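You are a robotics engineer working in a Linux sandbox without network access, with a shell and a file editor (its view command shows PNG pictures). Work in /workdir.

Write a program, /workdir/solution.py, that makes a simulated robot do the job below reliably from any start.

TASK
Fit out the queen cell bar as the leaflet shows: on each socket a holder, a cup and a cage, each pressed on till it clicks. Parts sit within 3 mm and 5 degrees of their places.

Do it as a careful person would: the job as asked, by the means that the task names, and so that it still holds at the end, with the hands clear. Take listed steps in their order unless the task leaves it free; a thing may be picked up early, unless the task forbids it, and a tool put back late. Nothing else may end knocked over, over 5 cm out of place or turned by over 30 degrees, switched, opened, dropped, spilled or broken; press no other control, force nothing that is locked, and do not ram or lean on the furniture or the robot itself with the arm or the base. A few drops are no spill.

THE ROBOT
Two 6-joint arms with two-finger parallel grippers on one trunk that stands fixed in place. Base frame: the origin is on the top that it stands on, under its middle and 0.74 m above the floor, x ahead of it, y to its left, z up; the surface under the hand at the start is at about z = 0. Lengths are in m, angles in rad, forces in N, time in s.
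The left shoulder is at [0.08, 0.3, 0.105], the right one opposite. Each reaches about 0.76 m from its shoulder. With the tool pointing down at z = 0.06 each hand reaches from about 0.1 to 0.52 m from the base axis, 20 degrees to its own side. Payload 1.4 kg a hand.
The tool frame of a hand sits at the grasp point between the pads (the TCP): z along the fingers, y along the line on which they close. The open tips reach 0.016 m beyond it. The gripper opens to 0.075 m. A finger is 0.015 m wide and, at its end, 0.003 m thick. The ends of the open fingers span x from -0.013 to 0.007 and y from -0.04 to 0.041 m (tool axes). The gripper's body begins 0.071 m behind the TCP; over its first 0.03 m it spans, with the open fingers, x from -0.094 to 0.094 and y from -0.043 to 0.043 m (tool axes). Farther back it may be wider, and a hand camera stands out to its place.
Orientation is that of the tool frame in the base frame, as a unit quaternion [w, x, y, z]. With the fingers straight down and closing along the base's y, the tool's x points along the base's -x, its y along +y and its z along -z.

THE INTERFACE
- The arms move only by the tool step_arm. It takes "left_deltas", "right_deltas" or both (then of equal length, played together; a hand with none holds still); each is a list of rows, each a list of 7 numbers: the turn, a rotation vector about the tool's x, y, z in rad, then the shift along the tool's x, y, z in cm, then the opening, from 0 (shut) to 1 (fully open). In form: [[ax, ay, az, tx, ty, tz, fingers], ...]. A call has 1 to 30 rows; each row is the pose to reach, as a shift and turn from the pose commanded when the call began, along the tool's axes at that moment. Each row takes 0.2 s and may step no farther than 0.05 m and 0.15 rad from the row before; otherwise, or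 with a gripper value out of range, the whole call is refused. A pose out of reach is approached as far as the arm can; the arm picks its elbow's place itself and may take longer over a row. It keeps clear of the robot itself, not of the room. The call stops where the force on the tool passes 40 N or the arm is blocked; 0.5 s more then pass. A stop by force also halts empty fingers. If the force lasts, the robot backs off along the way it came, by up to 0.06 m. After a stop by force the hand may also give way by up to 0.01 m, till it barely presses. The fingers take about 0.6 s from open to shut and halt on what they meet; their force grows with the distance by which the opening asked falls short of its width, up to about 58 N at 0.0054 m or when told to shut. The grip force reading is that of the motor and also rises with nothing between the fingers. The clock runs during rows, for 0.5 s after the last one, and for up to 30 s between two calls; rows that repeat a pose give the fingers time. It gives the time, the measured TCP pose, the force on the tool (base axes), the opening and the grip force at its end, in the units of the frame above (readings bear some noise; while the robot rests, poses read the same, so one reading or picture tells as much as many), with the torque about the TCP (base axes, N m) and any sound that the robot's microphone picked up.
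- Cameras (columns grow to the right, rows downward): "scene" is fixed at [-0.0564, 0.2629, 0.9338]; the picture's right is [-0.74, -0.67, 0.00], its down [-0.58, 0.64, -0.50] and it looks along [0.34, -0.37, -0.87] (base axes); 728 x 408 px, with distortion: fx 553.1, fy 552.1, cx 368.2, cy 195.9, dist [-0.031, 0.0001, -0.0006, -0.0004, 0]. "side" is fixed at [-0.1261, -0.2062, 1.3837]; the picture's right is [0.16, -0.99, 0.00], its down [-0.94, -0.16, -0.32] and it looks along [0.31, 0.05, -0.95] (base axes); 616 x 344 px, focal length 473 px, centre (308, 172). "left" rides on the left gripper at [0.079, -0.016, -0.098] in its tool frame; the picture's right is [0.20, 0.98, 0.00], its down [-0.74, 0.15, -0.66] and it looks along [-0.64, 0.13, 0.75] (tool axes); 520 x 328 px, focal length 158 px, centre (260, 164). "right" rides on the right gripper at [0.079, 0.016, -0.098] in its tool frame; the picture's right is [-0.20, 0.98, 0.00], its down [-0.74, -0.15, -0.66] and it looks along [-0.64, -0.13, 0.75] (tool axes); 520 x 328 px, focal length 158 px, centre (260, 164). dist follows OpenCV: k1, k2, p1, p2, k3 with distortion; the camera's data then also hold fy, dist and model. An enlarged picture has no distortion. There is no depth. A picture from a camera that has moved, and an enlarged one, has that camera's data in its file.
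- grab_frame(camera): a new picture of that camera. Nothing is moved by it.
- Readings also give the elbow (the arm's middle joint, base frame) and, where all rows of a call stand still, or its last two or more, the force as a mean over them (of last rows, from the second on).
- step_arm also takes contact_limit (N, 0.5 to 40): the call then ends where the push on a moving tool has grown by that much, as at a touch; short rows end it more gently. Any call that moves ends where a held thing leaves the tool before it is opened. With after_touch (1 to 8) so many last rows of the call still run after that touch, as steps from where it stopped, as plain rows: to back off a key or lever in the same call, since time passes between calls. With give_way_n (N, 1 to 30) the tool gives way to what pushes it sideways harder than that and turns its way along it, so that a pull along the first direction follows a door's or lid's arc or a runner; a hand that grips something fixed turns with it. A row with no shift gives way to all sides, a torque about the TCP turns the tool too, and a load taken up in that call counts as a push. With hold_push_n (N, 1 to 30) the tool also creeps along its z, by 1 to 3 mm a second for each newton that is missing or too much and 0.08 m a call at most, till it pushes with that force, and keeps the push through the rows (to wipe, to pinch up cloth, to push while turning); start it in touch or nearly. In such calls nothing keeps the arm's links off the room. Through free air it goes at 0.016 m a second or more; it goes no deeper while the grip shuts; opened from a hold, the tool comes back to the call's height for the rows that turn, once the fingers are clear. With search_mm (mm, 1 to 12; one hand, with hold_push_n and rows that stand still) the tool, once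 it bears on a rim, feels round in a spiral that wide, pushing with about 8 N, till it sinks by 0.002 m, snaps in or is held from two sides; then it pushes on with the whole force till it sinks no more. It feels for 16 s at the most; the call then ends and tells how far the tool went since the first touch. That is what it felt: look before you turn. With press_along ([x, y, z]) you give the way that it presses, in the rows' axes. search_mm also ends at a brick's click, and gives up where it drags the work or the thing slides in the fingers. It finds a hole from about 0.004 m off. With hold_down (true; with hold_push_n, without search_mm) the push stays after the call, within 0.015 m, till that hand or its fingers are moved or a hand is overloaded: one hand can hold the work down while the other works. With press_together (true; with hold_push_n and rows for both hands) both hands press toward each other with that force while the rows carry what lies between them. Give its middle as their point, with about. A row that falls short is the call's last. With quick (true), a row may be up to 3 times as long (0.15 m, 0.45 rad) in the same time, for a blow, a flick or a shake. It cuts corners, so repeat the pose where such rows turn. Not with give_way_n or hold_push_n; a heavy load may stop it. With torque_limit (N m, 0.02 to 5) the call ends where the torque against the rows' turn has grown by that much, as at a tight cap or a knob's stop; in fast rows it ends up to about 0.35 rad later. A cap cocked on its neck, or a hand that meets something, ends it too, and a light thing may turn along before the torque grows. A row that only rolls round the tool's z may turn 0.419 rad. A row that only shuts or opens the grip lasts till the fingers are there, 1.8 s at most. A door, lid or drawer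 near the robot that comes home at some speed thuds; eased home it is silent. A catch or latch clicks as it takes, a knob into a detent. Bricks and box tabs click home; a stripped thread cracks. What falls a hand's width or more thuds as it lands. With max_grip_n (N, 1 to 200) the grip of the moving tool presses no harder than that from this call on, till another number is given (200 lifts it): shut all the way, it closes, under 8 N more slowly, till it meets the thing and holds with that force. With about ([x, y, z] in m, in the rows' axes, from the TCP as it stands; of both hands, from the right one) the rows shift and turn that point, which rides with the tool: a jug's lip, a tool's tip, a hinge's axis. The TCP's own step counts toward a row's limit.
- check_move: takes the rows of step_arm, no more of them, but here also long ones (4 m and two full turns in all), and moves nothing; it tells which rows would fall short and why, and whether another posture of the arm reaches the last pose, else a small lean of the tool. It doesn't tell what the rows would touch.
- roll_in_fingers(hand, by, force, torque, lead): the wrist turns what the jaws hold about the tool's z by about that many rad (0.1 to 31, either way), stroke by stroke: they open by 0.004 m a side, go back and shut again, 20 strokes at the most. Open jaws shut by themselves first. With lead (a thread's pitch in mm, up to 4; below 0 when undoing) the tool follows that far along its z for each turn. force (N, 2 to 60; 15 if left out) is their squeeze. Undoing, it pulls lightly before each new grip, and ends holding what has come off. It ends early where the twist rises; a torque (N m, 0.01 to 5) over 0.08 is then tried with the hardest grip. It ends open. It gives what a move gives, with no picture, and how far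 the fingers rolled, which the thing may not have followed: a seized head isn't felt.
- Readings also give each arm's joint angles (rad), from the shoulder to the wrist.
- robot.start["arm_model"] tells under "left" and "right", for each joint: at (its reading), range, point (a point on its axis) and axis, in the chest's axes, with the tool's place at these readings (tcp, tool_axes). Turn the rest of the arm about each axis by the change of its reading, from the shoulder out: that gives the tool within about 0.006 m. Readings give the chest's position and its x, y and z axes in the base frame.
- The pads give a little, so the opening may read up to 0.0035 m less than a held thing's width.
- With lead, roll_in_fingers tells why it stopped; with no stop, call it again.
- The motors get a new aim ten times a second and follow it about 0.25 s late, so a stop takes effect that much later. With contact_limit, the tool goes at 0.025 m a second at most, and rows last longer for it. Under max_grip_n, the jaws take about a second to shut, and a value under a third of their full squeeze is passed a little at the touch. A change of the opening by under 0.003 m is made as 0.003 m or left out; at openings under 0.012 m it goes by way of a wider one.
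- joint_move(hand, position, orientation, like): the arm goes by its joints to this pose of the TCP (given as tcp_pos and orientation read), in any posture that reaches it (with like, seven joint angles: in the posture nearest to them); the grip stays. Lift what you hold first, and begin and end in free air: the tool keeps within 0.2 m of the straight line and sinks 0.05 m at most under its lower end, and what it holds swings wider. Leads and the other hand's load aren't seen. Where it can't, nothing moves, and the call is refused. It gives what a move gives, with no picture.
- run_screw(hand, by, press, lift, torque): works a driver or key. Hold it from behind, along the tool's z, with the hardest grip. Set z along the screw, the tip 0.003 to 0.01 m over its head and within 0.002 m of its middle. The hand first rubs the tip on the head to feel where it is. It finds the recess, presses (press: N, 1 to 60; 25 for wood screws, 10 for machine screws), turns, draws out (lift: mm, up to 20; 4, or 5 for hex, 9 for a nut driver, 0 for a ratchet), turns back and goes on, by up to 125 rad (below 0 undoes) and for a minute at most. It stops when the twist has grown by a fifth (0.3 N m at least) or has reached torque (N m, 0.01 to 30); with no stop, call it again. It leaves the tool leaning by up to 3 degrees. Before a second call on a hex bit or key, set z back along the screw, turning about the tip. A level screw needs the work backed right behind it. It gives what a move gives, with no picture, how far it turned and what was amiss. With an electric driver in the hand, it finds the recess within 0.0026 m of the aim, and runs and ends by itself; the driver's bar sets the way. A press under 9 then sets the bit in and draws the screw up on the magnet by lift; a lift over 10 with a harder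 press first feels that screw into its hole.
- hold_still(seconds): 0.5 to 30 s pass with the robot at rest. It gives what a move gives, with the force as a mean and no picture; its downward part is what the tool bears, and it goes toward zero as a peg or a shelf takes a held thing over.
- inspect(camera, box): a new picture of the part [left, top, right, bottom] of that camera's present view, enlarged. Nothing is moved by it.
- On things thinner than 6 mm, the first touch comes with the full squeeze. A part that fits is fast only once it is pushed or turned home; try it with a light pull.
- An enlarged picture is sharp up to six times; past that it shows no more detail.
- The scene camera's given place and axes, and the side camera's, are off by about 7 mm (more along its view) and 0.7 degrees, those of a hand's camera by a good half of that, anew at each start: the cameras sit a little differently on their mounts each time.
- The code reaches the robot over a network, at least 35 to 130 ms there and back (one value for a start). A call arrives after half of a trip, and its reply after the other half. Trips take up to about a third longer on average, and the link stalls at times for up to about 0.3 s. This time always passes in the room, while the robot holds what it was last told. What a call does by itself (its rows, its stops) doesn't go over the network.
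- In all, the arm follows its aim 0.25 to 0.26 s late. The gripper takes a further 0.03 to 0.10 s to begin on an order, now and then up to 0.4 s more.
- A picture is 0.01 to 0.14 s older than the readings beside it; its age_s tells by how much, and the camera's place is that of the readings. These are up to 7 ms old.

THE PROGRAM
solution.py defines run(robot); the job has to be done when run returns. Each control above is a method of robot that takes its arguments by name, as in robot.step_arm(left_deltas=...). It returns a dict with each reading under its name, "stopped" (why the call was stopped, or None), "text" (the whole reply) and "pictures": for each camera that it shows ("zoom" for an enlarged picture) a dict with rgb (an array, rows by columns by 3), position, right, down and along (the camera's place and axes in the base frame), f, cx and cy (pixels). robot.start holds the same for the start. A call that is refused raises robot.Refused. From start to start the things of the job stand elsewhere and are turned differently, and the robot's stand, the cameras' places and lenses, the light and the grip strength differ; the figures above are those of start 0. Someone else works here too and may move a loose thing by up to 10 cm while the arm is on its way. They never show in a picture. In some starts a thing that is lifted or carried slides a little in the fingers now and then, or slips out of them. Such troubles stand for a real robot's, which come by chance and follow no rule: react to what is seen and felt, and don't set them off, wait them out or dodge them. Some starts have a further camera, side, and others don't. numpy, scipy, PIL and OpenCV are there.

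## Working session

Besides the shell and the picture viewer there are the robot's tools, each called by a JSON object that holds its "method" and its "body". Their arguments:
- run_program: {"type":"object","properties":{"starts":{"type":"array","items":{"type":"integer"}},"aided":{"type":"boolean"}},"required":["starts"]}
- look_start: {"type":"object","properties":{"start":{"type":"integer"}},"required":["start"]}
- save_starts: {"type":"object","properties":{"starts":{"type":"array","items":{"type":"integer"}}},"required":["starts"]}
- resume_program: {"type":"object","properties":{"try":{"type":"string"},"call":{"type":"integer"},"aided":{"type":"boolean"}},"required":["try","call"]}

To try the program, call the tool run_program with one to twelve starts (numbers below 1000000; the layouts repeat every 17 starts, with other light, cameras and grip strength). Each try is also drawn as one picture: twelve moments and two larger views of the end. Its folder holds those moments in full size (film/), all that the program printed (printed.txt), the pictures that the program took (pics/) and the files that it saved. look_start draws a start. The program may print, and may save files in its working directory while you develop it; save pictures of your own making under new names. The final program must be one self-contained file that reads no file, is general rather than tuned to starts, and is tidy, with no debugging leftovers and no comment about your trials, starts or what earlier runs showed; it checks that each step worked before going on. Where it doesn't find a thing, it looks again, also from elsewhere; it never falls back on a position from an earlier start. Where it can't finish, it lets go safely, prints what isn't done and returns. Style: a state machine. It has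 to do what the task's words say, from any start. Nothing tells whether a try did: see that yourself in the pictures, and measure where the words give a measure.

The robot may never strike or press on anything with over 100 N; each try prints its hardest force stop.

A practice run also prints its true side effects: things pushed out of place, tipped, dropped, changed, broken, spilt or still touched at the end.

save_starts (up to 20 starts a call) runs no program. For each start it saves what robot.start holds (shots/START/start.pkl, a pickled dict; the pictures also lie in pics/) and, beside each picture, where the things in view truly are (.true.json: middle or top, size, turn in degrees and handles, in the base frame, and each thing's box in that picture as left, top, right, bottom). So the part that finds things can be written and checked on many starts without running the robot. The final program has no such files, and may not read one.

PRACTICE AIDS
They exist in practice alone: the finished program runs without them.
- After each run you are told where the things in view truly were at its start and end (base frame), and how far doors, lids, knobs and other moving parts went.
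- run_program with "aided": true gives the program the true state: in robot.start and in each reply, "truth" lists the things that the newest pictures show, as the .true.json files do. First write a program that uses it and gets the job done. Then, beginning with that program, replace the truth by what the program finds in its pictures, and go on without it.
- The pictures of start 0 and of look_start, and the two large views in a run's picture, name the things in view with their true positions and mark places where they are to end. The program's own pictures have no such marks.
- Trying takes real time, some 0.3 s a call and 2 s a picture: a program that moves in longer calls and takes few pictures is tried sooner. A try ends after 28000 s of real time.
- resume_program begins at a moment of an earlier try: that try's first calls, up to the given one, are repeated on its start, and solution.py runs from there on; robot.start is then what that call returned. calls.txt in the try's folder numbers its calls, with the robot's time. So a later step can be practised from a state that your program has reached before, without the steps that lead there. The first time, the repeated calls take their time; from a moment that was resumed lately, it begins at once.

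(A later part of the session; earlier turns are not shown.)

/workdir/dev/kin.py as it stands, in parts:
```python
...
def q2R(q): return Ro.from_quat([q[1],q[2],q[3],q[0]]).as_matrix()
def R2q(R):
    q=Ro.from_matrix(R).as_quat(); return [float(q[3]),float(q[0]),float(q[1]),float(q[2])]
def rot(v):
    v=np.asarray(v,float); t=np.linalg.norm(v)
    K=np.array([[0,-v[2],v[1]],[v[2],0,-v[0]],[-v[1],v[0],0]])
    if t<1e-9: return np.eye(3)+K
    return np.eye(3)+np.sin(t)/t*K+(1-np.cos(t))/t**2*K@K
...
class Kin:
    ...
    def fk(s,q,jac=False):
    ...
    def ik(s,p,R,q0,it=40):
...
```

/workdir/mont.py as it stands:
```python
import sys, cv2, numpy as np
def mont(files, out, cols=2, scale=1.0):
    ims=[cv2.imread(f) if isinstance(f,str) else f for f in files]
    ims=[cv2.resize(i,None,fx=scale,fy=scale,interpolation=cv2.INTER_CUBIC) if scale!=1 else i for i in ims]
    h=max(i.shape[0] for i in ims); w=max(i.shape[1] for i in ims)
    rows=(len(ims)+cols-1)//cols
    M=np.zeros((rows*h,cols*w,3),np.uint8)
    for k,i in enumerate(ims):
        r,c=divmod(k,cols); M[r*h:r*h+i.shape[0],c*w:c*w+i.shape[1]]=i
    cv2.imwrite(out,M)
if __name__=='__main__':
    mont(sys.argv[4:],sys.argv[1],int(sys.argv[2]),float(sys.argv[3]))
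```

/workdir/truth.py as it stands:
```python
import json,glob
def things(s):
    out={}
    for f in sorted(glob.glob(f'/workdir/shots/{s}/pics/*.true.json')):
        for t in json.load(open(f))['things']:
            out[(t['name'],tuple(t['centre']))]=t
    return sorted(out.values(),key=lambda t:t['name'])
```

```bash
cd /workdir; df -h . | tail -1; cat dev/kin.py > solution.py; cat >> solution.py <<'E'
import pickle,cv2
VIEWS=[(0,.22,.16,0,0,0),(0,.31,.14,-.2,-.3,.4),(30,.32,.13,0,.25,-.5),(55,.33,.15,0,-.2,.3),(65,.19,.13,-.15,0,-.4),(30,.2,.12,.35,0,.6),(30,.22,.1,-.1,.35,0)]
def run(robot):
    st=robot.start; log=[]; grip={}
    def wide(hand):
        t=[[robot.inspect(camera=hand,box=[x,y,x+260,y+164])['pictures']['zoom'] for x in(0,260)] for y in(0,164)]
        p=dict(t[0][0]); p['rgb']=np.vstack([np.hstack([a['rgb'] for a in r]) for r in t]); return p
    for hand,sg in(('right',-1),('left',1)):
        K=Kin(st['arm_model'][hand],np.array(st['chest position']))
        V=VIEWS+([(-35,.3,.15,0,0,-.3)] if sg<0 else [])+[VIEWS[0]]
        for i,(az,r,z,pitch,side,roll) in enumerate(V):
            A=rot([0,0,-sg*np.radians(az)])
            p=np.array([.06,sg*.3,0])+A@[r,0,z]; R=A@rot([0,-pitch,0])@rot([-sg*side,0,0])@rot([0,0,-sg*roll])@D
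            q1,ok=K.ik(p,R,K.at)
            if not ok: print('no ik',hand,i,q1)
            p,R=K.fk(q1)
            r=robot.joint_move(hand=hand,position=list(map(float,p)),orientation=R2q(R),like=list(map(float,np.insert(q1,2,0))))
            if i==len(V)-1: break
            if i==0:
                grip[hand]=[]
                for o in(1,.33,0):
                    r=robot.step_arm(**{hand+'_deltas':[[0,0,0,0,0,0,o]]*2})
                    g=robot.inspect(camera=hand,box=[190,110,330,198])
                    grip[hand].append((r,g['pictures']['zoom']))
            r=robot.hold_still(seconds=1)
            log.append(dict(hand=hand,q=q1,r=r,pic=wide(hand)))
    g=robot.grab_frame(camera='scene')
    pickle.dump(dict(log=log,grip=grip,truth=g.get('truth'),model=st['arm_model'],chest=st['chest position']),open('log.pkl','wb'))
E
```

```text
/dev/vda        252G  1.6G   80G   2% /
```

{"method": "run_program", "body": {"starts": [0,1,3,4,7,11,14,15]}}

```text
start 0: the program ran to its end; ended at 64 s after 105 calls; force stops 0; side effects: none; picture: runs/007_start0/film.png
truly, at the start (base frame, m): cup holder middle [0.316, -0.032, 0.008], turned -165.0 degrees; queen cell cup middle [0.212, 0.136, 0.006], turned 10.0 degrees; cell cage middle [0.324, 0.038, 0.012], turned 161.0 degrees; cup holder middle [0.432, -0.169, 0.008], turned 177.0 degrees; queen cell cup middle [0.26, 0.051, 0.006], turned -66.0 degrees; cell cage middle [0.207, -0.55, 0.012], turned -149.0 degrees; cup holder middle [0.367, 0.173, 0.008], turned -149.0 degrees; queen cell cup middle [0.462, -0.306, 0.006], turned -175.0 degrees; cell cage middle [0.319, -0.215, 0.012], turned 107.0 degrees; cup holder middle [0.465, 0.058, 0.008], turned -5.0 degrees; queen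 cell cup middle [0.397, 0.068, 0.006], turned 55.0 degrees; cell cage middle [0.429, -0.091, 0.012], turned 141.0 degrees; cup holder middle [0.548, 0.096, 0.008], turned 151.0 degrees; queen cell cup middle [0.406, -0.282, 0.006], turned -50.0 degrees; cell cage middle [0.429, -0.427, 0.012], turned -33.0 degrees; leaflet middle [0.612, -0.244, 0.133], turned -97.0 degrees
truly, at the end (base frame, m): cup holder middle [0.316, -0.032, 0.008], turned -165.0 degrees; queen cell cup middle [0.212, 0.136, 0.006], turned 10.0 degrees; cell cage middle [0.324, 0.038, 0.012], turned 161.0 degrees; cup holder middle [0.432, -0.169, 0.008], turned 177.0 degrees; queen cell cup middle [0.26, 0.051, 0.006], turned -66.0 degrees; cell cage middle [0.207, -0.55, 0.012], turned -149.0 degrees; cup holder middle [0.367, 0.173, 0.008], turned -149.0 degrees; queen cell cup middle [0.462, -0.306, 0.006], turned -175.0 degrees; cell cage middle [0.319, -0.215, 0.012], turned 107.0 degrees; cup holder middle [0.465, 0.058, 0.008], turned -5.0 degrees; queen cell cup middle [0.397, 0.068, 0.006], turned 55.0 degrees; cell cage middle [0.429, -0.091, 0.012], turned 141.0 degrees; cup holder middle [0.548, 0.096, 0.008], turned 151.0 degrees; queen cell cup middle [0.406, -0.282, 0.006], turned -50.0 degrees; cell cage middle [0.429, -0.427, 0.012], turned -33.0 degrees; cell bar middle [0.235, -0.18, 0.024], turned -90.0 degrees
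no ik right 1 [ 0.17088238  0.53092196  1.18609063  1.53589     1.83273056 -0.22668032]
no ik left 1 [ 0.17053415  0.53067874  1.18670363  1.53589     1.83281034 -0.22697444]

start 1: the program ran to its end; ended at 55 s after 105 calls; force stops 0; side effects: none; picture: runs/007_start1/film.png
truly, at the start (base frame, m): cup holder middle [0.233, 0.193, 0.008], turned 73.0 degrees; queen cell cup middle [0.394, 0.077, 0.006], turned -86.0 degrees; cell cage middle [0.284, -0.376, 0.012], turned -176.0 degrees; cup holder middle [0.285, 0.069, 0.008], turned -167.0 degrees; queen cell cup middle [0.523, 0.11, 0.006], turned -114.0 degrees; cell cage middle [0.325, -0.029, 0.012], turned -27.0 degrees; cup holder middle [0.317, -0.156, 0.008], turned -135.0 degrees; queen cell cup middle [0.41, -0.119, 0.006], turned 104.0 degrees; cell cage middle [0.417, -0.4, 0.012], turned 41.0 degrees; cup holder middle [0.346, 0.067, 0.008], turned -73.0 degrees; queen cell cup middle [0.275, -0.175, 0.006], turned -142.0 degrees; cell cage middle [0.286, -0.296, 0.033], turned -75.0 degrees; cup holder middle [0.454, -0.12, 0.008], turned 99.0 degrees; queen cell cup middle [0.397, -0.169, 0.006], turned 179.0 degrees; cell cage middle [0.284, -0.242, 0.011], turned -167.0 degrees; leaflet middle [0.601, -0.235, 0.133], turned -96.0 degrees
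truly, at the end (base frame, m): cup holder middle [0.233, 0.193, 0.008], turned 73.0 degrees; queen cell cup middle [0.394, 0.077, 0.006], turned -86.0 degrees; cell cage middle [0.284, -0.376, 0.012], turned -176.0 degrees; cup holder middle [0.285, 0.069, 0.008], turned -167.0 degrees; queen cell cup middle [0.523, 0.11, 0.006], turned -114.0 degrees; cell cage middle [0.325, -0.029, 0.012], turned -27.0 degrees; cup holder middle [0.317, -0.156, 0.008], turned -135.0 degrees; queen cell cup middle [0.41, -0.119, 0.006], turned 104.0 degrees; cell cage middle [0.417, -0.4, 0.012], turned 41.0 degrees; cup holder middle [0.346, 0.067, 0.008], turned -73.0 degrees; queen cell cup middle [0.275, -0.175, 0.006], turned -142.0 degrees; cell cage middle [0.286, -0.296, 0.033], turned -75.0 degrees; cup holder middle [0.454, -0.12, 0.008], turned 99.0 degrees; queen cell cup middle [0.397, -0.169, 0.006], turned 179.0 degrees; cell cage middle [0.284, -0.242, 0.011], turned -167.0 degrees; cell bar middle [0.235, -0.18, 0.024], turned -90.0 degrees
no ik right 1 [ 0.16977104  0.53050275  1.18704864  1.53589     1.83292366 -0.227704  ]
no ik left 1 [ 0.17144689  0.5311624   1.18604683  1.53589     1.83264656 -0.22599591]

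start 3: the program ran to its end; ended at 55 s after 105 calls; force stops 0; side effects: none; picture: runs/007_start3/film.png
truly, at the start (base frame, m): cup holder middle [0.245, -0.131, 0.008], turned -51.0 degrees; queen cell cup middle [0.267, 0.168, 0.006], turned -71.0 degrees; cell cage middle [0.32, -0.283, 0.012], turned 78.0 degrees; cup holder middle [0.098, 0.095, 0.008], turned 142.0 degrees; queen cell cup middle [0.324, 0.047, 0.006], turned -163.0 degrees; cell cage middle [0.239, -0.062, 0.012], turned -91.0 degrees; cup holder middle [0.345, 0.005, 0.008], turned 62.0 degrees; queen cell cup middle [0.283, 0.001, 0.006], turned 133.0 degrees; cell cage middle [0.195, -0.383, 0.011], turned -32.0 degrees; cup holder middle [0.221, 0.136, 0.008], turned 175.0 degrees; queen cell cup middle [0.334, -0.364, 0.006], turned -117.0 degrees; cell cage middle [0.119, -0.488, 0.012], turned 138.0 degrees; cup holder middle [0.271, -0.177, 0.008], turned -172.0 degrees; queen cell cup middle [0.323, 0.169, 0.006], turned -37.0 degrees; cell cage middle [0.12, -0.586, 0.012], turned 168.0 degrees; enamel mug middle [0.56, 0.27, 0.04], turned -60.0 degrees
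truly, at the end (base frame, m): cup holder middle [0.245, -0.131, 0.008], turned -51.0 degrees; queen cell cup middle [0.267, 0.168, 0.006], turned -71.0 degrees; cell cage middle [0.32, -0.283, 0.012], turned 78.0 degrees; cup holder middle [0.098, 0.095, 0.008], turned 142.0 degrees; queen cell cup middle [0.324, 0.047, 0.006], turned -163.0 degrees; cell cage middle [0.239, -0.062, 0.012], turned -91.0 degrees; cup holder middle [0.345, 0.005, 0.008], turned 62.0 degrees; queen cell cup middle [0.283, 0.001, 0.006], turned 133.0 degrees; cell cage middle [0.195, -0.383, 0.011], turned -32.0 degrees; cup holder middle [0.221, 0.136, 0.008], turned 175.0 degrees; queen cell cup middle [0.334, -0.364, 0.006], turned -117.0 degrees; cell cage middle [0.119, -0.488, 0.012], turned 138.0 degrees; cup holder middle [0.271, -0.177, 0.008], turned -172.0 degrees; queen cell cup middle [0.323, 0.169, 0.006], turned -37.0 degrees; cell cage middle [0.12, -0.586, 0.012], turned 168.0 degrees; cell bar middle [0.135, -0.23, 0.024], turned -90.0 degrees
no ik right 1 [ 0.17073769  0.53060543  1.18600985  1.53589     1.83273602 -0.22663398]
no ik left 1 [ 0.17073442  0.53021855  1.18679935  1.53589     1.83278757 -0.22684978]

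start 4: the program ran to its end; ended at 58 s after 105 calls; force stops 0; side effects: none; picture: runs/007_start4/film.png
truly, at the start (base frame, m): cup holder middle [0.092, 0.015, 0.008], turned 154.0 degrees; queen cell cup middle [0.383, -0.019, 0.006], turned -39.0 degrees; cell cage middle [0.223, -0.485, 0.012], turned -32.0 degrees; cup holder middle [0.481, 0.165, 0.008], turned -132.0 degrees; queen cell cup middle [0.304, -0.195, 0.006], turned 2.0 degrees; cell cage middle [0.436, -0.43, 0.012], turned -28.0 degrees; cup holder middle [0.372, 0.039, 0.008], turned -130.0 degrees; queen cell cup middle [0.351, -0.077, 0.006], turned -9.0 degrees; cell cage middle [0.312, -0.263, 0.018], turned -174.0 degrees; cup holder middle [0.256, 0.164, 0.008], turned -61.0 degrees; queen cell cup middle [0.332, 0.205, 0.006], turned 1.0 degrees; cell cage middle [0.427, -0.299, 0.012], turned 74.0 degrees; cup holder middle [0.45, 0.065, 0.008], turned 173.0 degrees; queen cell cup middle [0.299, 0.178, 0.006], turned -131.0 degrees; cell cage middle [0.359, -0.634, 0.012], turned -147.0 degrees; cell bar middle [0.235, -0.18, 0.024], turned -90.0 degrees
truly, at the end (base frame, m): cup holder middle [0.092, 0.015, 0.008], turned 154.0 degrees; queen cell cup middle [0.383, -0.019, 0.006], turned -39.0 degrees; cell cage middle [0.223, -0.485, 0.012], turned -32.0 degrees; cup holder middle [0.481, 0.165, 0.008], turned -132.0 degrees; queen cell cup middle [0.304, -0.195, 0.006], turned 2.0 degrees; cell cage middle [0.436, -0.43, 0.012], turned -28.0 degrees; cup holder middle [0.372, 0.039, 0.008], turned -130.0 degrees; queen cell cup middle [0.351, -0.077, 0.006], turned -9.0 degrees; cell cage middle [0.312, -0.263, 0.018], turned -174.0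 degrees; cup holder middle [0.256, 0.164, 0.008], turned -61.0 degrees; queen cell cup middle [0.332, 0.205, 0.006], turned 1.0 degrees; cell cage middle [0.427, -0.299, 0.012], turned 74.0 degrees; cup holder middle [0.45, 0.065, 0.008], turned 173.0 degrees; queen cell cup middle [0.299, 0.178, 0.006], turned -131.0 degrees; cell cage middle [0.359, -0.634, 0.012], turned -147.0 degrees; cell bar middle [0.235, -0.18, 0.024], turned -90.0 degrees
no ik right 1 [ 0.17058356  0.53104706  1.18462796  1.53589     1.83276216 -0.22677193]
no ik left 1 [ 0.17057648  0.53094658  1.18472125  1.53589     1.83286783 -0.22690571]

start 7: the program ran to its end; ended at 58 s after 105 calls; force stops 0; side effects: none; picture: runs/007_start7/film.png
truly, at the start (base frame, m): cup holder middle [0.405, 0.297, 0.008], turned 111.0 degrees; queen cell cup middle [0.431, 0.208, 0.006], turned 27.0 degrees; cell cage middle [0.14, 0.043, 0.012], turned 57.0 degrees; cup holder middle [0.459, 0.375, 0.008], turned -51.0 degrees; queen cell cup middle [0.339, 0.537, 0.006], turned 94.0 degrees; cell cage middle [0.357, 0.17, 0.012], turned -173.0 degrees; cup holder middle [0.46, 0.458, 0.008], turned -165.0 degrees; queen cell cup middle [0.289, 0.167, 0.006], turned -176.0 degrees; cell cage middle [0.284, -0.001, 0.011], turned 166.0 degrees; cup holder middle [0.45, 0.54, 0.008], turned 21.0 degrees; queen cell cup middle [0.263, 0.552, 0.006], turned -127.0 degrees; cell cage middle [0.136, -0.147, 0.012], turned -125.0 degrees; cup holder middle [0.336, 0.259, 0.008], turned -122.0 degrees; queen cell cup middle [0.303, 0.104, 0.006], turned 57.0 degrees; cell cage middle [0.398, -0.222, 0.012], turned 108.0 degrees; cell bar middle [0.235, 0.17, 0.024],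 turned -90.0 degrees
truly, at the end (base frame, m): cup holder middle [0.405, 0.297, 0.008], turned 111.0 degrees; queen cell cup middle [0.431, 0.208, 0.006], turned 27.0 degrees; cell cage middle [0.14, 0.043, 0.012], turned 57.0 degrees; cup holder middle [0.459, 0.375, 0.008], turned -51.0 degrees; queen cell cup middle [0.339, 0.537, 0.006], turned 94.0 degrees; cell cage middle [0.357, 0.17, 0.012], turned -173.0 degrees; cup holder middle [0.46, 0.458, 0.008], turned -165.0 degrees; queen cell cup middle [0.289, 0.167, 0.006], turned -176.0 degrees; cell cage middle [0.284, -0.001, 0.011], turned 166.0 degrees; cup holder middle [0.45, 0.54, 0.008], turned 21.0 degrees; queen cell cup middle [0.263, 0.552, 0.006], turned -127.0 degrees; cell cage middle [0.136, -0.147, 0.012], turned -125.0 degrees; cup holder middle [0.336, 0.259, 0.008], turned -122.0 degrees; queen cell cup middle [0.303, 0.104, 0.006], turned 57.0 degrees; cell cage middle [0.398, -0.222, 0.012], turned 108.0 degrees; cell bar middle [0.235, 0.17, 0.024], turned -90.0 degrees
no ik right 1 [ 0.17042116  0.53169279  1.18475492  1.53589     1.83286778 -0.22721451]
no ik left 1 [ 0.17092133  0.5318479   1.18467507  1.53589     1.8327033  -0.22649975]

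start 11: the program ran to its end; ended at 55 s after 105 calls; force stops 0; side effects: none; picture: runs/007_start11/film.png
truly, at the start (base frame, m): cup holder middle [0.16, 0.002, 0.008], turned 174.0 degrees; cell cage middle [0.418, -0.067, 0.012], turned -91.0 degrees; cup holder middle [0.269, 0.045, 0.008], turned -140.0 degrees; queen cell cup middle [0.445, 0.12, 0.006], turned -86.0 degrees; cell cage middle [0.462, -0.26, 0.012], turned 79.0 degrees; cup holder middle [0.212, 0.031, 0.008], turned -166.0 degrees; queen cell cup middle [0.309, -0.202, 0.006], turned -156.0 degrees; cell cage middle [0.38, -0.131, 0.012], turned 30.0 degrees; cup holder middle [0.354, -0.263, 0.008], turned -87.0 degrees; queen cell cup middle [0.45, -0.219, 0.006], turned -141.0 degrees; cell cage middle [0.109, -0.42, 0.012], turned -45.0 degrees; cup holder middle [0.531, -0.01, 0.008], turned -90.0 degrees; queen cell cup middle [0.43, -0.316, 0.006], turned 171.0 degrees; cell cage middle [0.437, -0.429, 0.012], turned 62.0 degrees; cell bar middle [0.235, -0.23, 0.024], turned -90.0 degrees; leaflet middle [0.615, -0.325, 0.133], turned -91.0 degrees
truly, at the end (base frame, m): cup holder middle [0.16, 0.002, 0.008], turned 174.0 degrees; queen cell cup middle [0.323, 0.071, 0.006], turned -92.0 degrees; cell cage middle [0.418, -0.067, 0.012], turned -91.0 degrees; cup holder middle [0.269, 0.045, 0.008], turned -140.0 degrees; queen cell cup middle [0.445, 0.12, 0.006], turned -86.0 degrees; cell cage middle [0.462, -0.26, 0.012], turned 79.0 degrees; cup holder middle [0.212, 0.031, 0.008], turned -166.0 degrees; queen cell cup middle [0.309, -0.202, 0.006], turned -156.0 degrees; cell cage middle [0.38, -0.131, 0.012], turned 30.0 degrees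; cup holder middle [0.354, -0.263, 0.008], turned -87.0 degrees; queen cell cup middle [0.45, -0.219, 0.006], turned -141.0 degrees; cell cage middle [0.109, -0.42, 0.012], turned -45.0 degrees; cup holder middle [0.531, -0.01, 0.008], turned -90.0 degrees; queen cell cup middle [0.43, -0.316, 0.006], turned 171.0 degrees; cell cage middle [0.437, -0.429, 0.012], turned 62.0 degrees; cell bar middle [0.235, -0.23, 0.024], turned -90.0 degrees
no ik right 1 [ 0.17075322  0.53091615  1.18532475  1.53589     1.8327691  -0.22676651]
no ik left 1 [ 0.17023403  0.53072137  1.18562605  1.53589     1.83282946 -0.2272421 ]

start 14: the program ran to its end; ended at 62 s after 105 calls; force stops 0; side effects: none; picture: runs/007_start14/film.png
truly, at the start (base frame, m): cup holder middle [0.345, 0.191, 0.008], turned -62.0 degrees; queen cell cup middle [0.281, -0.003, 0.006], turned -86.0 degrees; cell cage middle [0.179, -0.26, 0.012], turned 79.0 degrees; cup holder middle [0.292, 0.037, 0.008], turned 136.0 degrees; queen cell cup middle [0.336, 0.42, 0.006], turned -36.0 degrees; cell cage middle [0.22, -0.338, 0.012], turned -86.0 degrees; cup holder middle [0.268, 0.227, 0.008], turned -116.0 degrees; queen cell cup middle [0.348, -0.08, 0.006], turned 96.0 degrees; cell cage middle [0.388, -0.176, 0.012], turned -118.0 degrees; cup holder middle [0.126, -0.192, 0.008], turned 153.0 degrees; queen cell cup middle [0.397, 0.295, 0.006], turned -167.0 degrees; cell cage middle [0.346, -0.026, 0.012], turned 71.0 degrees; cup holder middle [0.352, 0.077, 0.008], turned 174.0 degrees; queen cell cup middle [0.243, -0.053, 0.006], turned -7.0 degrees; cell cage middle [0.292, -0.16, 0.019], turned 79.0 degrees; leaflet middle [0.535, 0.099, 0.133], turned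 -86.0 degrees
truly, at the end (base frame, m): cup holder middle [0.345, 0.191, 0.008], turned -62.0 degrees; queen cell cup middle [0.281, -0.003, 0.006], turned -86.0 degrees; cell cage middle [0.179, -0.26, 0.012], turned 79.0 degrees; cup holder middle [0.292, 0.037, 0.008], turned 136.0 degrees; queen cell cup middle [0.336, 0.42, 0.006], turned -36.0 degrees; cell cage middle [0.22, -0.338, 0.012], turned -86.0 degrees; cup holder middle [0.268, 0.227, 0.008], turned -116.0 degrees; queen cell cup middle [0.348, -0.08, 0.006], turned 96.0 degrees; cell cage middle [0.388, -0.176, 0.012], turned -118.0 degrees; cup holder middle [0.126, -0.192, 0.008], turned 153.0 degrees; queen cell cup middle [0.397, 0.295, 0.006], turned -167.0 degrees; cell cage middle [0.346, -0.026, 0.012], turned 71.0 degrees; cup holder middle [0.352, 0.077, 0.008], turned 174.0 degrees; queen cell cup middle [0.243, -0.053, 0.006], turned -7.0 degrees; cell cage middle [0.292, -0.16, 0.019], turned 79.0 degrees; leaflet middle [0.535, 0.099, 0.133], turned -86.0 degrees
no ik right 1 [ 0.17054227  0.53056412  1.18709079  1.53589     1.8328642  -0.22682919]
no ik left 1 [ 0.1707054   0.53067703  1.18705074  1.53589     1.83271937 -0.22680476]

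start 15: the program ran to its end; ended at 62 s after 105 calls; force stops 0; side effects: none; picture: runs/007_start15/film.png
truly, at the start (base frame, m): cup holder middle [0.253, 0.142, 0.008], turned 106.0 degrees; queen cell cup middle [0.392, -0.012, 0.006], turned 106.0 degrees; cell cage middle [0.42, -0.295, 0.011], turned 126.0 degrees; cup holder middle [0.283, 0.226, 0.008], turned 161.0 degrees; queen cell cup middle [0.184, 0.201, 0.006], turned -24.0 degrees; cell cage middle [0.272, -0.15, 0.012], turned -101.0 degrees; cup holder middle [0.278, -0.045, 0.008], turned 130.0 degrees; queen cell cup middle [0.247, -0.116, 0.006], turned 123.0 degrees; cell cage middle [0.34, -0.521, 0.012], turned 156.0 degrees; cup holder middle [0.407, -0.092, 0.008], turned -163.0 degrees; queen cell cup middle [0.32, 0.13, 0.006], turned 62.0 degrees; cell cage middle [0.339, -0.027, 0.012], turned -8.0 degrees; cup holder middle [0.146, -0.406, 0.008], turned -129.0 degrees; queen cell cup middle [0.203, -0.355, 0.006], turned -71.0 degrees; cell cage middle [0.312, -0.132, 0.011], turned 73.0 degrees; leaflet middle [0.556, -0.17, 0.133], turned -92.0 degrees
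truly, at the end (base frame, m): cup holder middle [0.253, 0.142, 0.008], turned 106.0 degrees; queen cell cup middle [0.392, -0.012, 0.006], turned 106.0 degrees; cell cage middle [0.42, -0.295, 0.011], turned 126.0 degrees; cup holder middle [0.283, 0.226, 0.008], turned 161.0 degrees; queen cell cup middle [0.184, 0.201, 0.006], turned -24.0 degrees; cell cage middle [0.272, -0.15, 0.012], turned -101.0 degrees; cup holder middle [0.278, -0.045, 0.008], turned 130.0 degrees; queen cell cup middle [0.247, -0.116, 0.006], turned 123.0 degrees; cell cage middle [0.34, -0.521, 0.012], turned 156.0 degrees; cup holder middle [0.407, -0.092, 0.008], turned -163.0 degrees; queen cell cup middle [0.32, 0.13, 0.006], turned 62.0 degrees; cell cage middle [0.339, -0.027, 0.012], turned -8.0 degrees; cup holder middle [0.146, -0.406, 0.008], turned -129.0 degrees; queen cell cup middle [0.203, -0.355, 0.006], turned -71.0 degrees; cell cage middle [0.312, -0.132, 0.011], turned 73.0 degrees; cell bar middle [0.185, -0.13, 0.024], turned -90.0 degrees
no ik right 1 [ 0.17012965  0.53074823  1.18569914  1.53589     1.83290974 -0.22721651]
no ik left 1 [ 0.17090598  0.5307356   1.18567107  1.53589     1.83283982 -0.22663625]
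```

```bash
cd /workdir
python3 - <<'E'
import pickle,cv2,numpy as np
from mont import mont
d=pickle.load(open('runs/007_start3/log.pkl','rb'))
mont([L['pic']['rgb'][:,:,::-1] for L in d['log']],'v/a.png',4,0.45)
ims=[]
for s in (0,1,3,4,7,11,14,15):
    d=pickle.load(open(f'runs/007_start{s}/log.pkl','rb'))
    ims+=[d['grip']['right'][0][1]['rgb'][:,:,::-1],d['grip']['right'][2][1]['rgb'][:,:,::-1]]
mont(ims[:8],'v/b.png',4,0.9)
E
```

```text
(no output)
```

View /workdir/v/a.png

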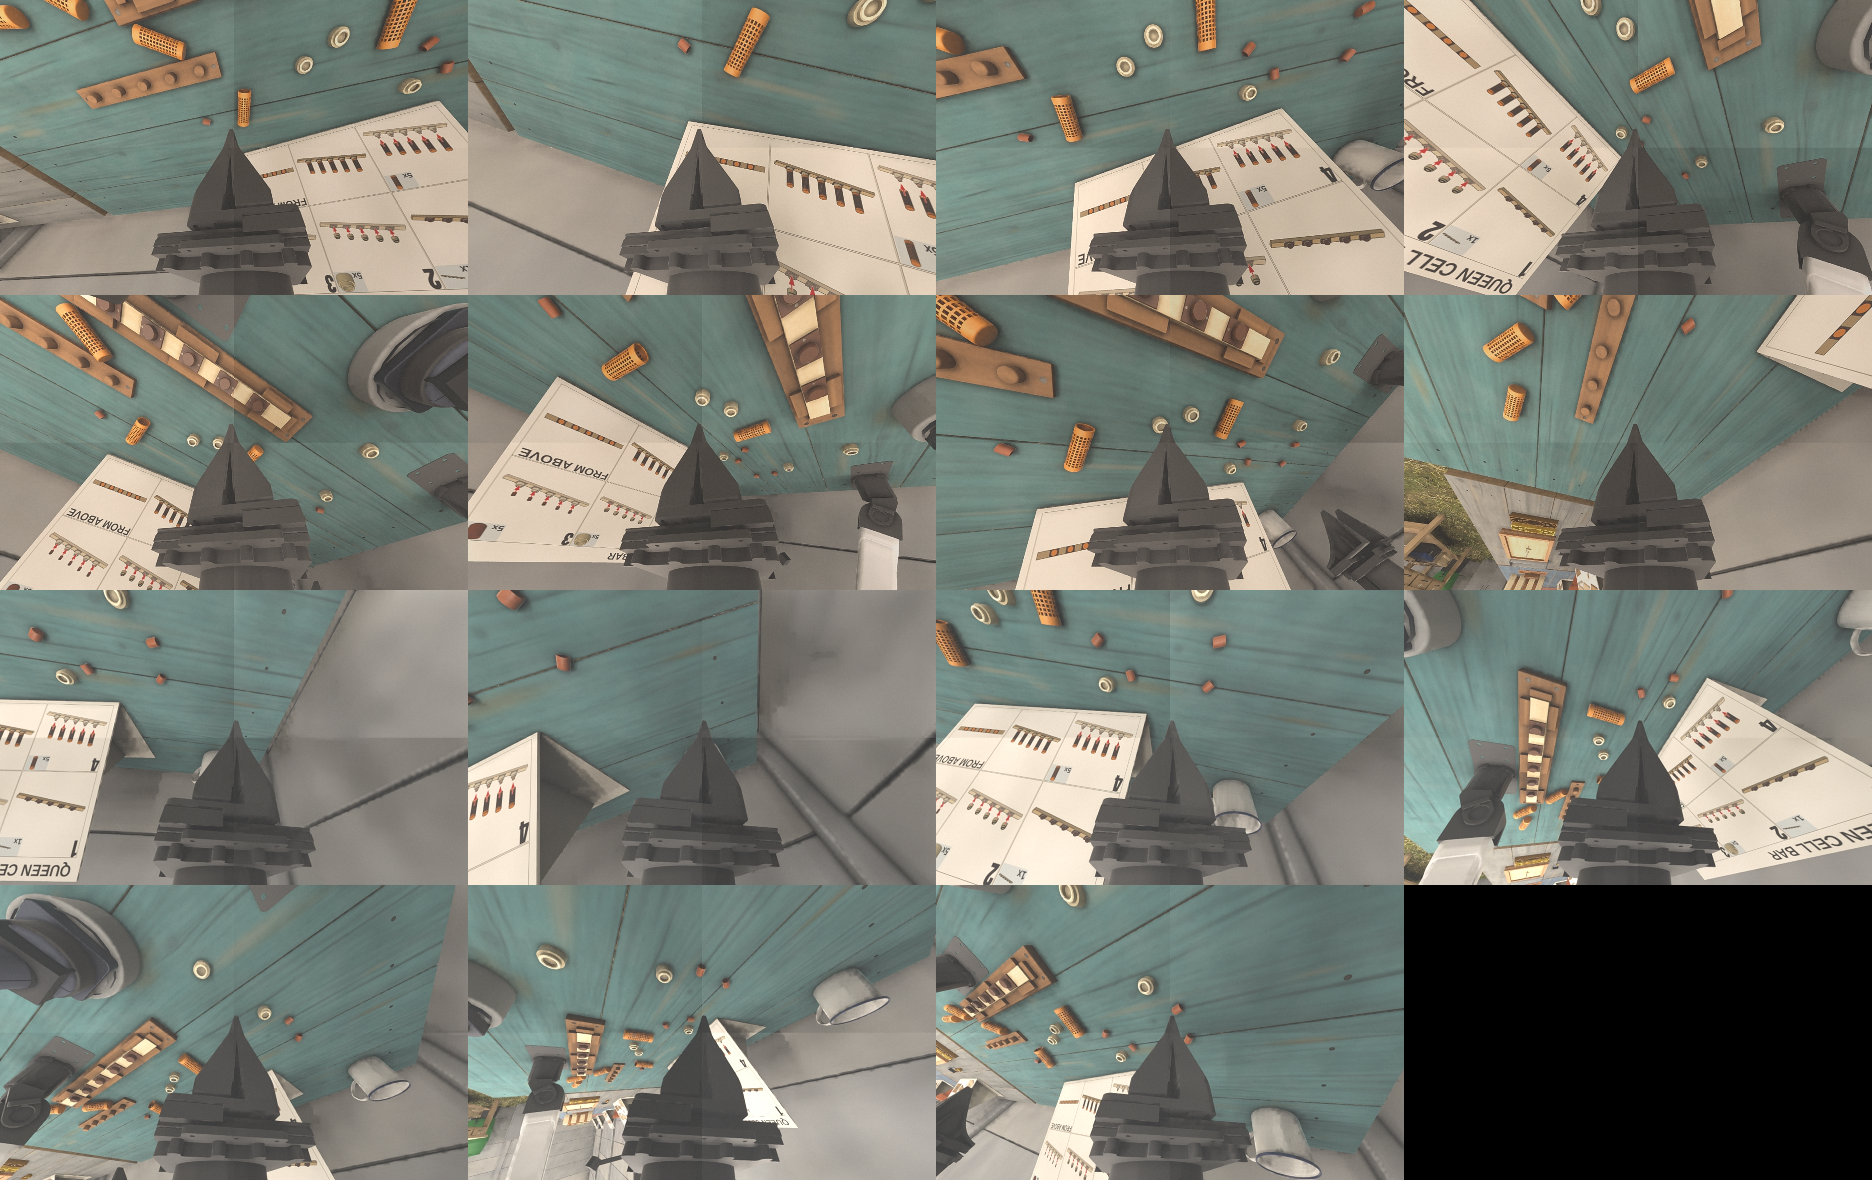

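View /workdir/v/b.png

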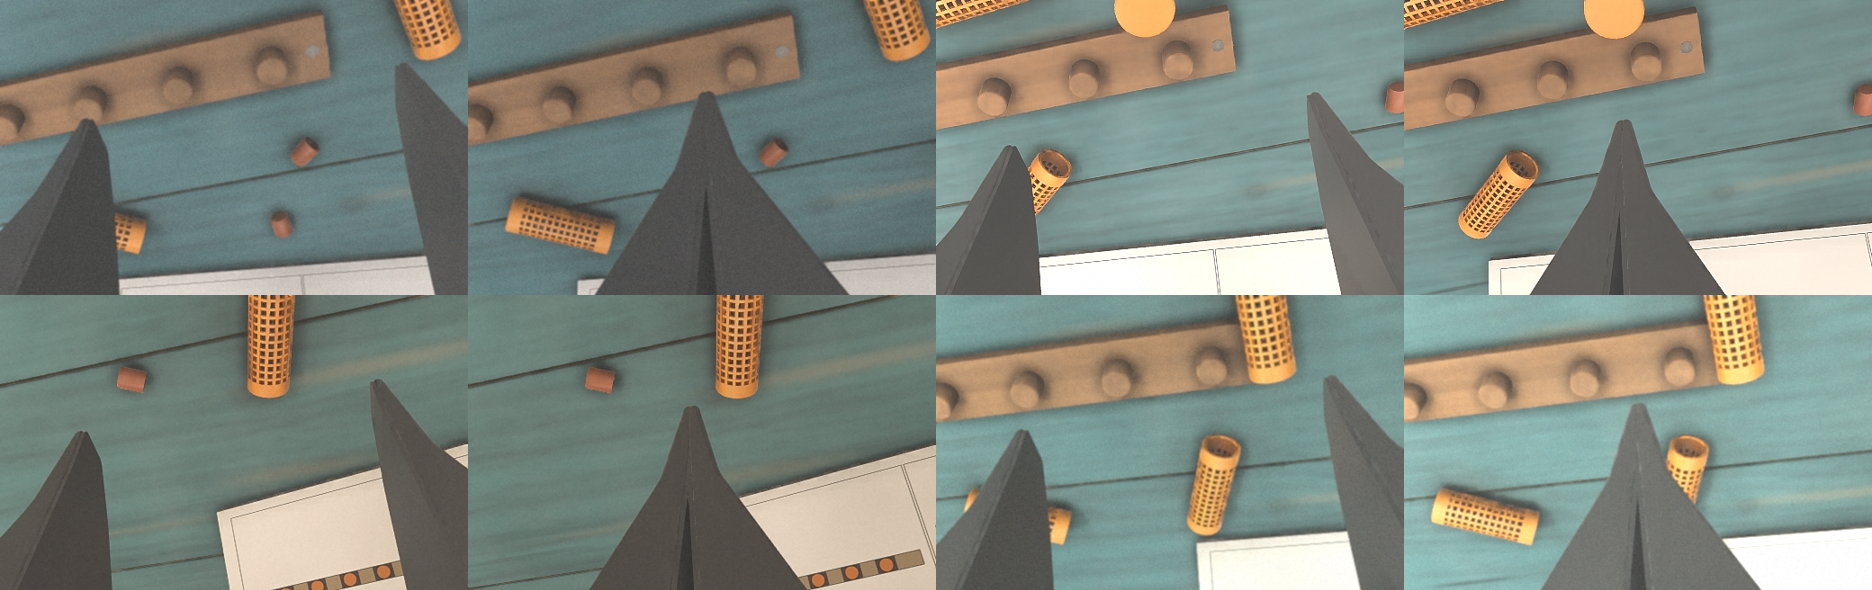

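```bash
cd /workdir; python3 - <<'E'
import pickle,cv2,numpy as np
from mont import mont
ims=[]
for s in (0,1,3,4,7,11,14,15):
    d=pickle.load(open(f'runs/007_start{s}/log.pkl','rb'))
    for hand in ('right','left'):
        Ls=[L for L in d['log'] if L['hand']==hand]
        ref=np.median(np.concatenate([L['pic']['rgb'][540:640,440:600].reshape(-1,3) for L in Ls]),0)
        print(s,hand,ref,np.percentile(Ls[0]['pic']['rgb'].reshape(-1,3),0.05,axis=0), end=' | ')
        if (hand=='left')!=(s in(7,14)): continue
        H=np.zeros((400,400,3));N=np.zeros((400,400))
        for L in Ls:
            f=cv2.GaussianBlur(L['pic']['rgb'][:330].astype(np.float32),(0,0),1.0)
            g=cv2.morphologyEx(f,cv2.MORPH_GRADIENT,np.ones((3,3))).max(2)
            f=(f/ref*ref.mean())[g<10]
            u=np.log(f[:,0]/f[:,1]);v=np.log(f[:,2]/f[:,1])
            i=np.clip((200-v*250-80).astype(int),0,399);j=np.clip((u*250+180).astype(int),0,399)
            np.add.at(H,(i,j),f);np.add.at(N,(i,j),1)
        im=np.where(N[...,None]>1,H/np.maximum(N,1)[...,None],0).astype(np.uint8)[:,:,::-1].copy()
        for t in np.arange(-1,1,.1):
            cv2.line(im,(int(t*250+180),0),(int(t*250+180),8 if abs(t)>.01 else 399),(255,255,255),1);cv2.line(im,(0,int(120-t*250)),(8 if abs(t)>.01 else 399,int(120-t*250)),(255,255,255),1)
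        ims.append(im)
    print()
mont(ims,'v/a.png',4,1)
E
```

```text
0 right [84. 83. 83.] [57. 57. 49.] | 0 left [74. 74. 74.] [57. 53. 35.] | 
1 right [94. 91. 88.] [60. 52. 14.] | 1 left [81. 77. 74.] [59. 56. 31.] | 
3 right [85. 80. 76.] [52.     48.1195 24.    ] | 3 left [82. 80. 78.] [57. 57. 57.] | 
4 right [104. 105. 101.] [62. 63. 60.] | 4 left [91. 89. 89.] [63. 62. 62.] | 
7 right [83. 79. 76.] [55. 53. 29.] | 7 left [79. 78. 75.] [60. 60. 38.] | 
11 right [86. 85. 87.] [56. 55. 31.] | 11 left [72. 74. 76.] [50. 52. 53.] | 
14 right [88. 90. 93.] [64. 58. 36.] | 14 left [79. 80. 82.] [56. 56. 54.] | 
15 right [84. 82. 79.] [52. 44. 10.] | 15 left [75. 75. 74.] [58. 58. 53.] | 
```

View /workdir/v/a.png

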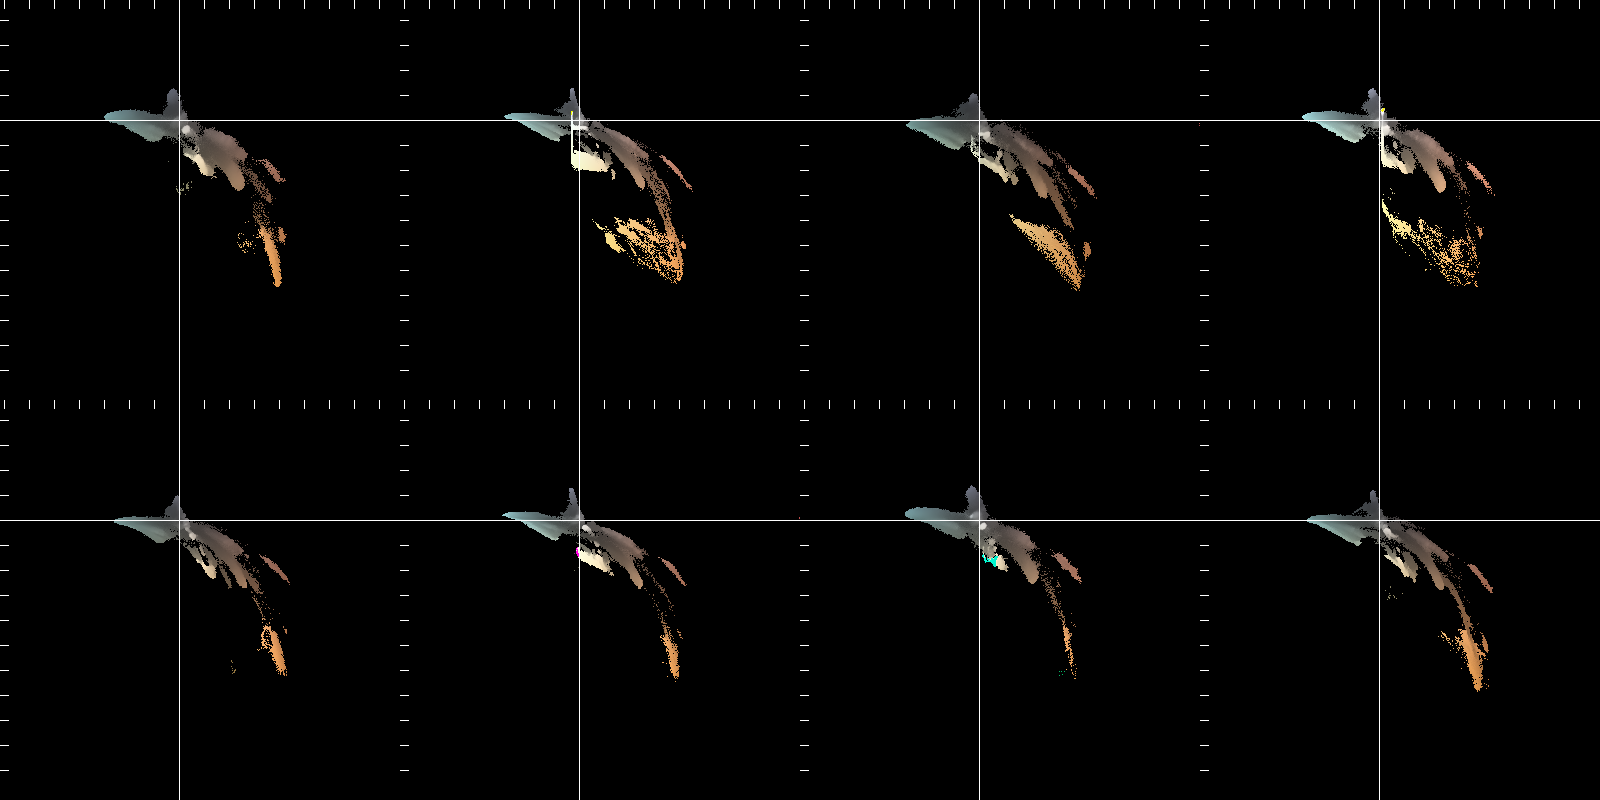

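```bash
cd /workdir; cat > dev/fing.py <<'E'
import sys,pickle,cv2; sys.path.insert(0,'dev'); sys.path.insert(0,'.')
from kin import *
from mont import mont
from scipy.optimize import least_squares
np.set_printoptions(precision=2,suppress=True,linewidth=200)
ims=[];C=[]
for s in (0,1,3,4,7,11,14,15):
    d=pickle.load(open(f'runs/007_start{s}/log.pkl','rb'))
    for hand in ('right','left'):
        Ls=[L for L in d['log'] if L['hand']==hand]
        ref=np.median(np.concatenate([L['pic']['rgb'][540:640,440:600].reshape(-1,3) for L in Ls]),0)
        tips=[];masks=[]
        for r,p in d['grip'][hand]:
            f=cv2.GaussianBlur(p['rgb'].astype(np.float32),(0,0),1.2)/ref*ref.mean()
            u=np.log(f[...,0]/f[...,1]);v=np.log(f[...,2]/f[...,1])
            m=((abs(u-.0)<.09)&(abs(v)<.1)&(f.mean(2)<150)).astype(np.uint8)
            m=cv2.morphologyEx(m,cv2.MORPH_OPEN,np.ones((7,7)));masks.append(m)
            n,lab,st,_=cv2.connectedComponentsWithStats(m)
            big=[i for i in range(1,n) if st[i,4]>3000]
            R=q2R(r[hand+'_orientation']);P=np.array(r[hand+'_tcp_pos']);Rc=R.T@np.array([p['right'],p['down'],p['along']]).T;c=R.T@(p['position']-P)
            up=-Rc.T@[0,1,0];up=np.array([up[1],-up[0]]);up/=np.linalg.norm(up);up*=-np.sign(up[1])
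            T=[]
            for i in big:
                yy,xx=np.nonzero(lab==i);sc=xx*up[0]+yy*up[1];k=sc>sc.max()-2;T.append(np.array([xx[k].mean(),yy[k].mean()])+.5+up*1.5)
            T.sort(key=lambda t:t[0]);g=r[hand+'_finger_gap']
            if len(T)==2 and g>.01: tips+=[([.007,-g/2-.0012,.016],T[0]),([.007,g/2+.0012,.016],T[1])]
            elif len(T)==1 and g<.01: tips.append(([.007,0,.016],T[0]))
        X=np.array([t[0] for t in tips]);U=np.array([t[1] for t in tips])
        def res(x):
            Q=(X-c-x[:3])@(rot(x[3:])@Rc);return np.r_[(Q[:,:2]/Q[:,2:]*p['f']+[p['cx'],p['cy']]-U).ravel(),x[3:]/.007]
        so=least_squares(res,np.zeros(6));print(s,hand,len(X),so.x[:3]*1e3,np.degrees(so.x[3:]),abs(so.fun).max().round(1),c*1e3)
        if len(X)==5 and abs(so.fun).max()<2.5:
            c2=c+so.x[:3];R2=rot(so.x[3:])@Rc
            Y,Z=np.meshgrid(np.arange(-.03,.03,.0001),np.arange(.02,-.045,-.0001));Q=(np.stack([Y*0+.007,Y,Z],-1)-c2)@R2
            uv=(Q[...,:2]/Q[...,2:]*p['f']+[p['cx']-.5,p['cy']-.5]).astype(np.float32)
            ims.append([cv2.remap(d['grip'][hand][k][1]['rgb'],uv[...,0],uv[...,1],cv2.INTER_LINEAR) for k in(1,2)])
A=np.mean(ims,0).astype(np.uint8)
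A=[cv2.convertScaleAbs(a[:,:,::-1],alpha=2,beta=-80) for a in A]
for a in A:
    for y in range(0,600,50):
        for z in range(0,650,50): cv2.circle(a,(y,z),1,(0,255,255),-1)
mont(A,'v/a.png',2,1.4)
E
python3 dev/fing.py
```

```text
0 right 5 [-5.16 -3.82  5.19] [-0.08  0.    0.08] 1.6 [ 77.74  16.2  -98.05]
0 left 4 [-1.24  1.89  3.31] [-0.06 -0.    0.09] 1.5 [ 79.14 -15.06 -97.34]
1 right 5 [1.01 2.28 6.06] [-0.03 -0.    0.07] 1.5 [ 78.15  16.37 -97.99]
1 left 5 [ -6.41 -15.58  14.07] [-2.33 -0.   -1.45] 21.6 [ 78.88 -15.14 -97.42]
3 right 5 [1.33 1.13 1.55] [ 0.09  0.   -0.06] 1.2 [ 78.64  17.1  -98.2 ]
3 left 5 [-39.6  -34.63  65.43] [-29.62  -0.     5.13] 119.7 [ 79.52 -16.72 -97.17]
4 right 5 [-2.7  -1.78  5.84] [-0.09 -0.    0.13] 1.6 [ 79.29  16.19 -98.49]
4 left 4 [-4.3  -0.7   0.69] [0.03 0.   0.03] 1.2 [ 79.34 -17.54 -97.1 ]
7 right 5 [-5.96 -0.44 11.16] [ 1.39  0.   -0.05] 20.2 [ 79.18  16.41 -98.08]
7 left 5 [-1.28  2.45  0.15] [-0.09 -0.   -0.  ] 1.6 [ 78.5  -17.12 -97.29]
11 right 5 [ 2.16  2.26 -3.86] [ 0.06  0.   -0.21] 1.2 [ 79.09  15.52 -97.78]
11 left 5 [-40.46 -34.06  63.98] [-28.59  -0.     4.32] 123.9 [ 77.84 -16.16 -97.31]
14 right 5 [-0.78 -1.41  4.28] [ 0.21  0.   -0.22] 1.5 [ 78.31  15.98 -98.02]
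14 left 5 [ 3.87 -2.59  0.21] [-0.07  0.    0.25] 1.6 [ 77.91 -15.16 -97.27]
15 right 5 [-0.81 -2.27  3.78] [-0.01  0.    0.24] 2.0 [ 78.74  17.1  -98.2 ]
15 left 5 [ 4.38  1.35 -6.2 ] [-0.2  -0.    0.15] 2.0 [ 79.41 -16.91 -97.5 ]
```

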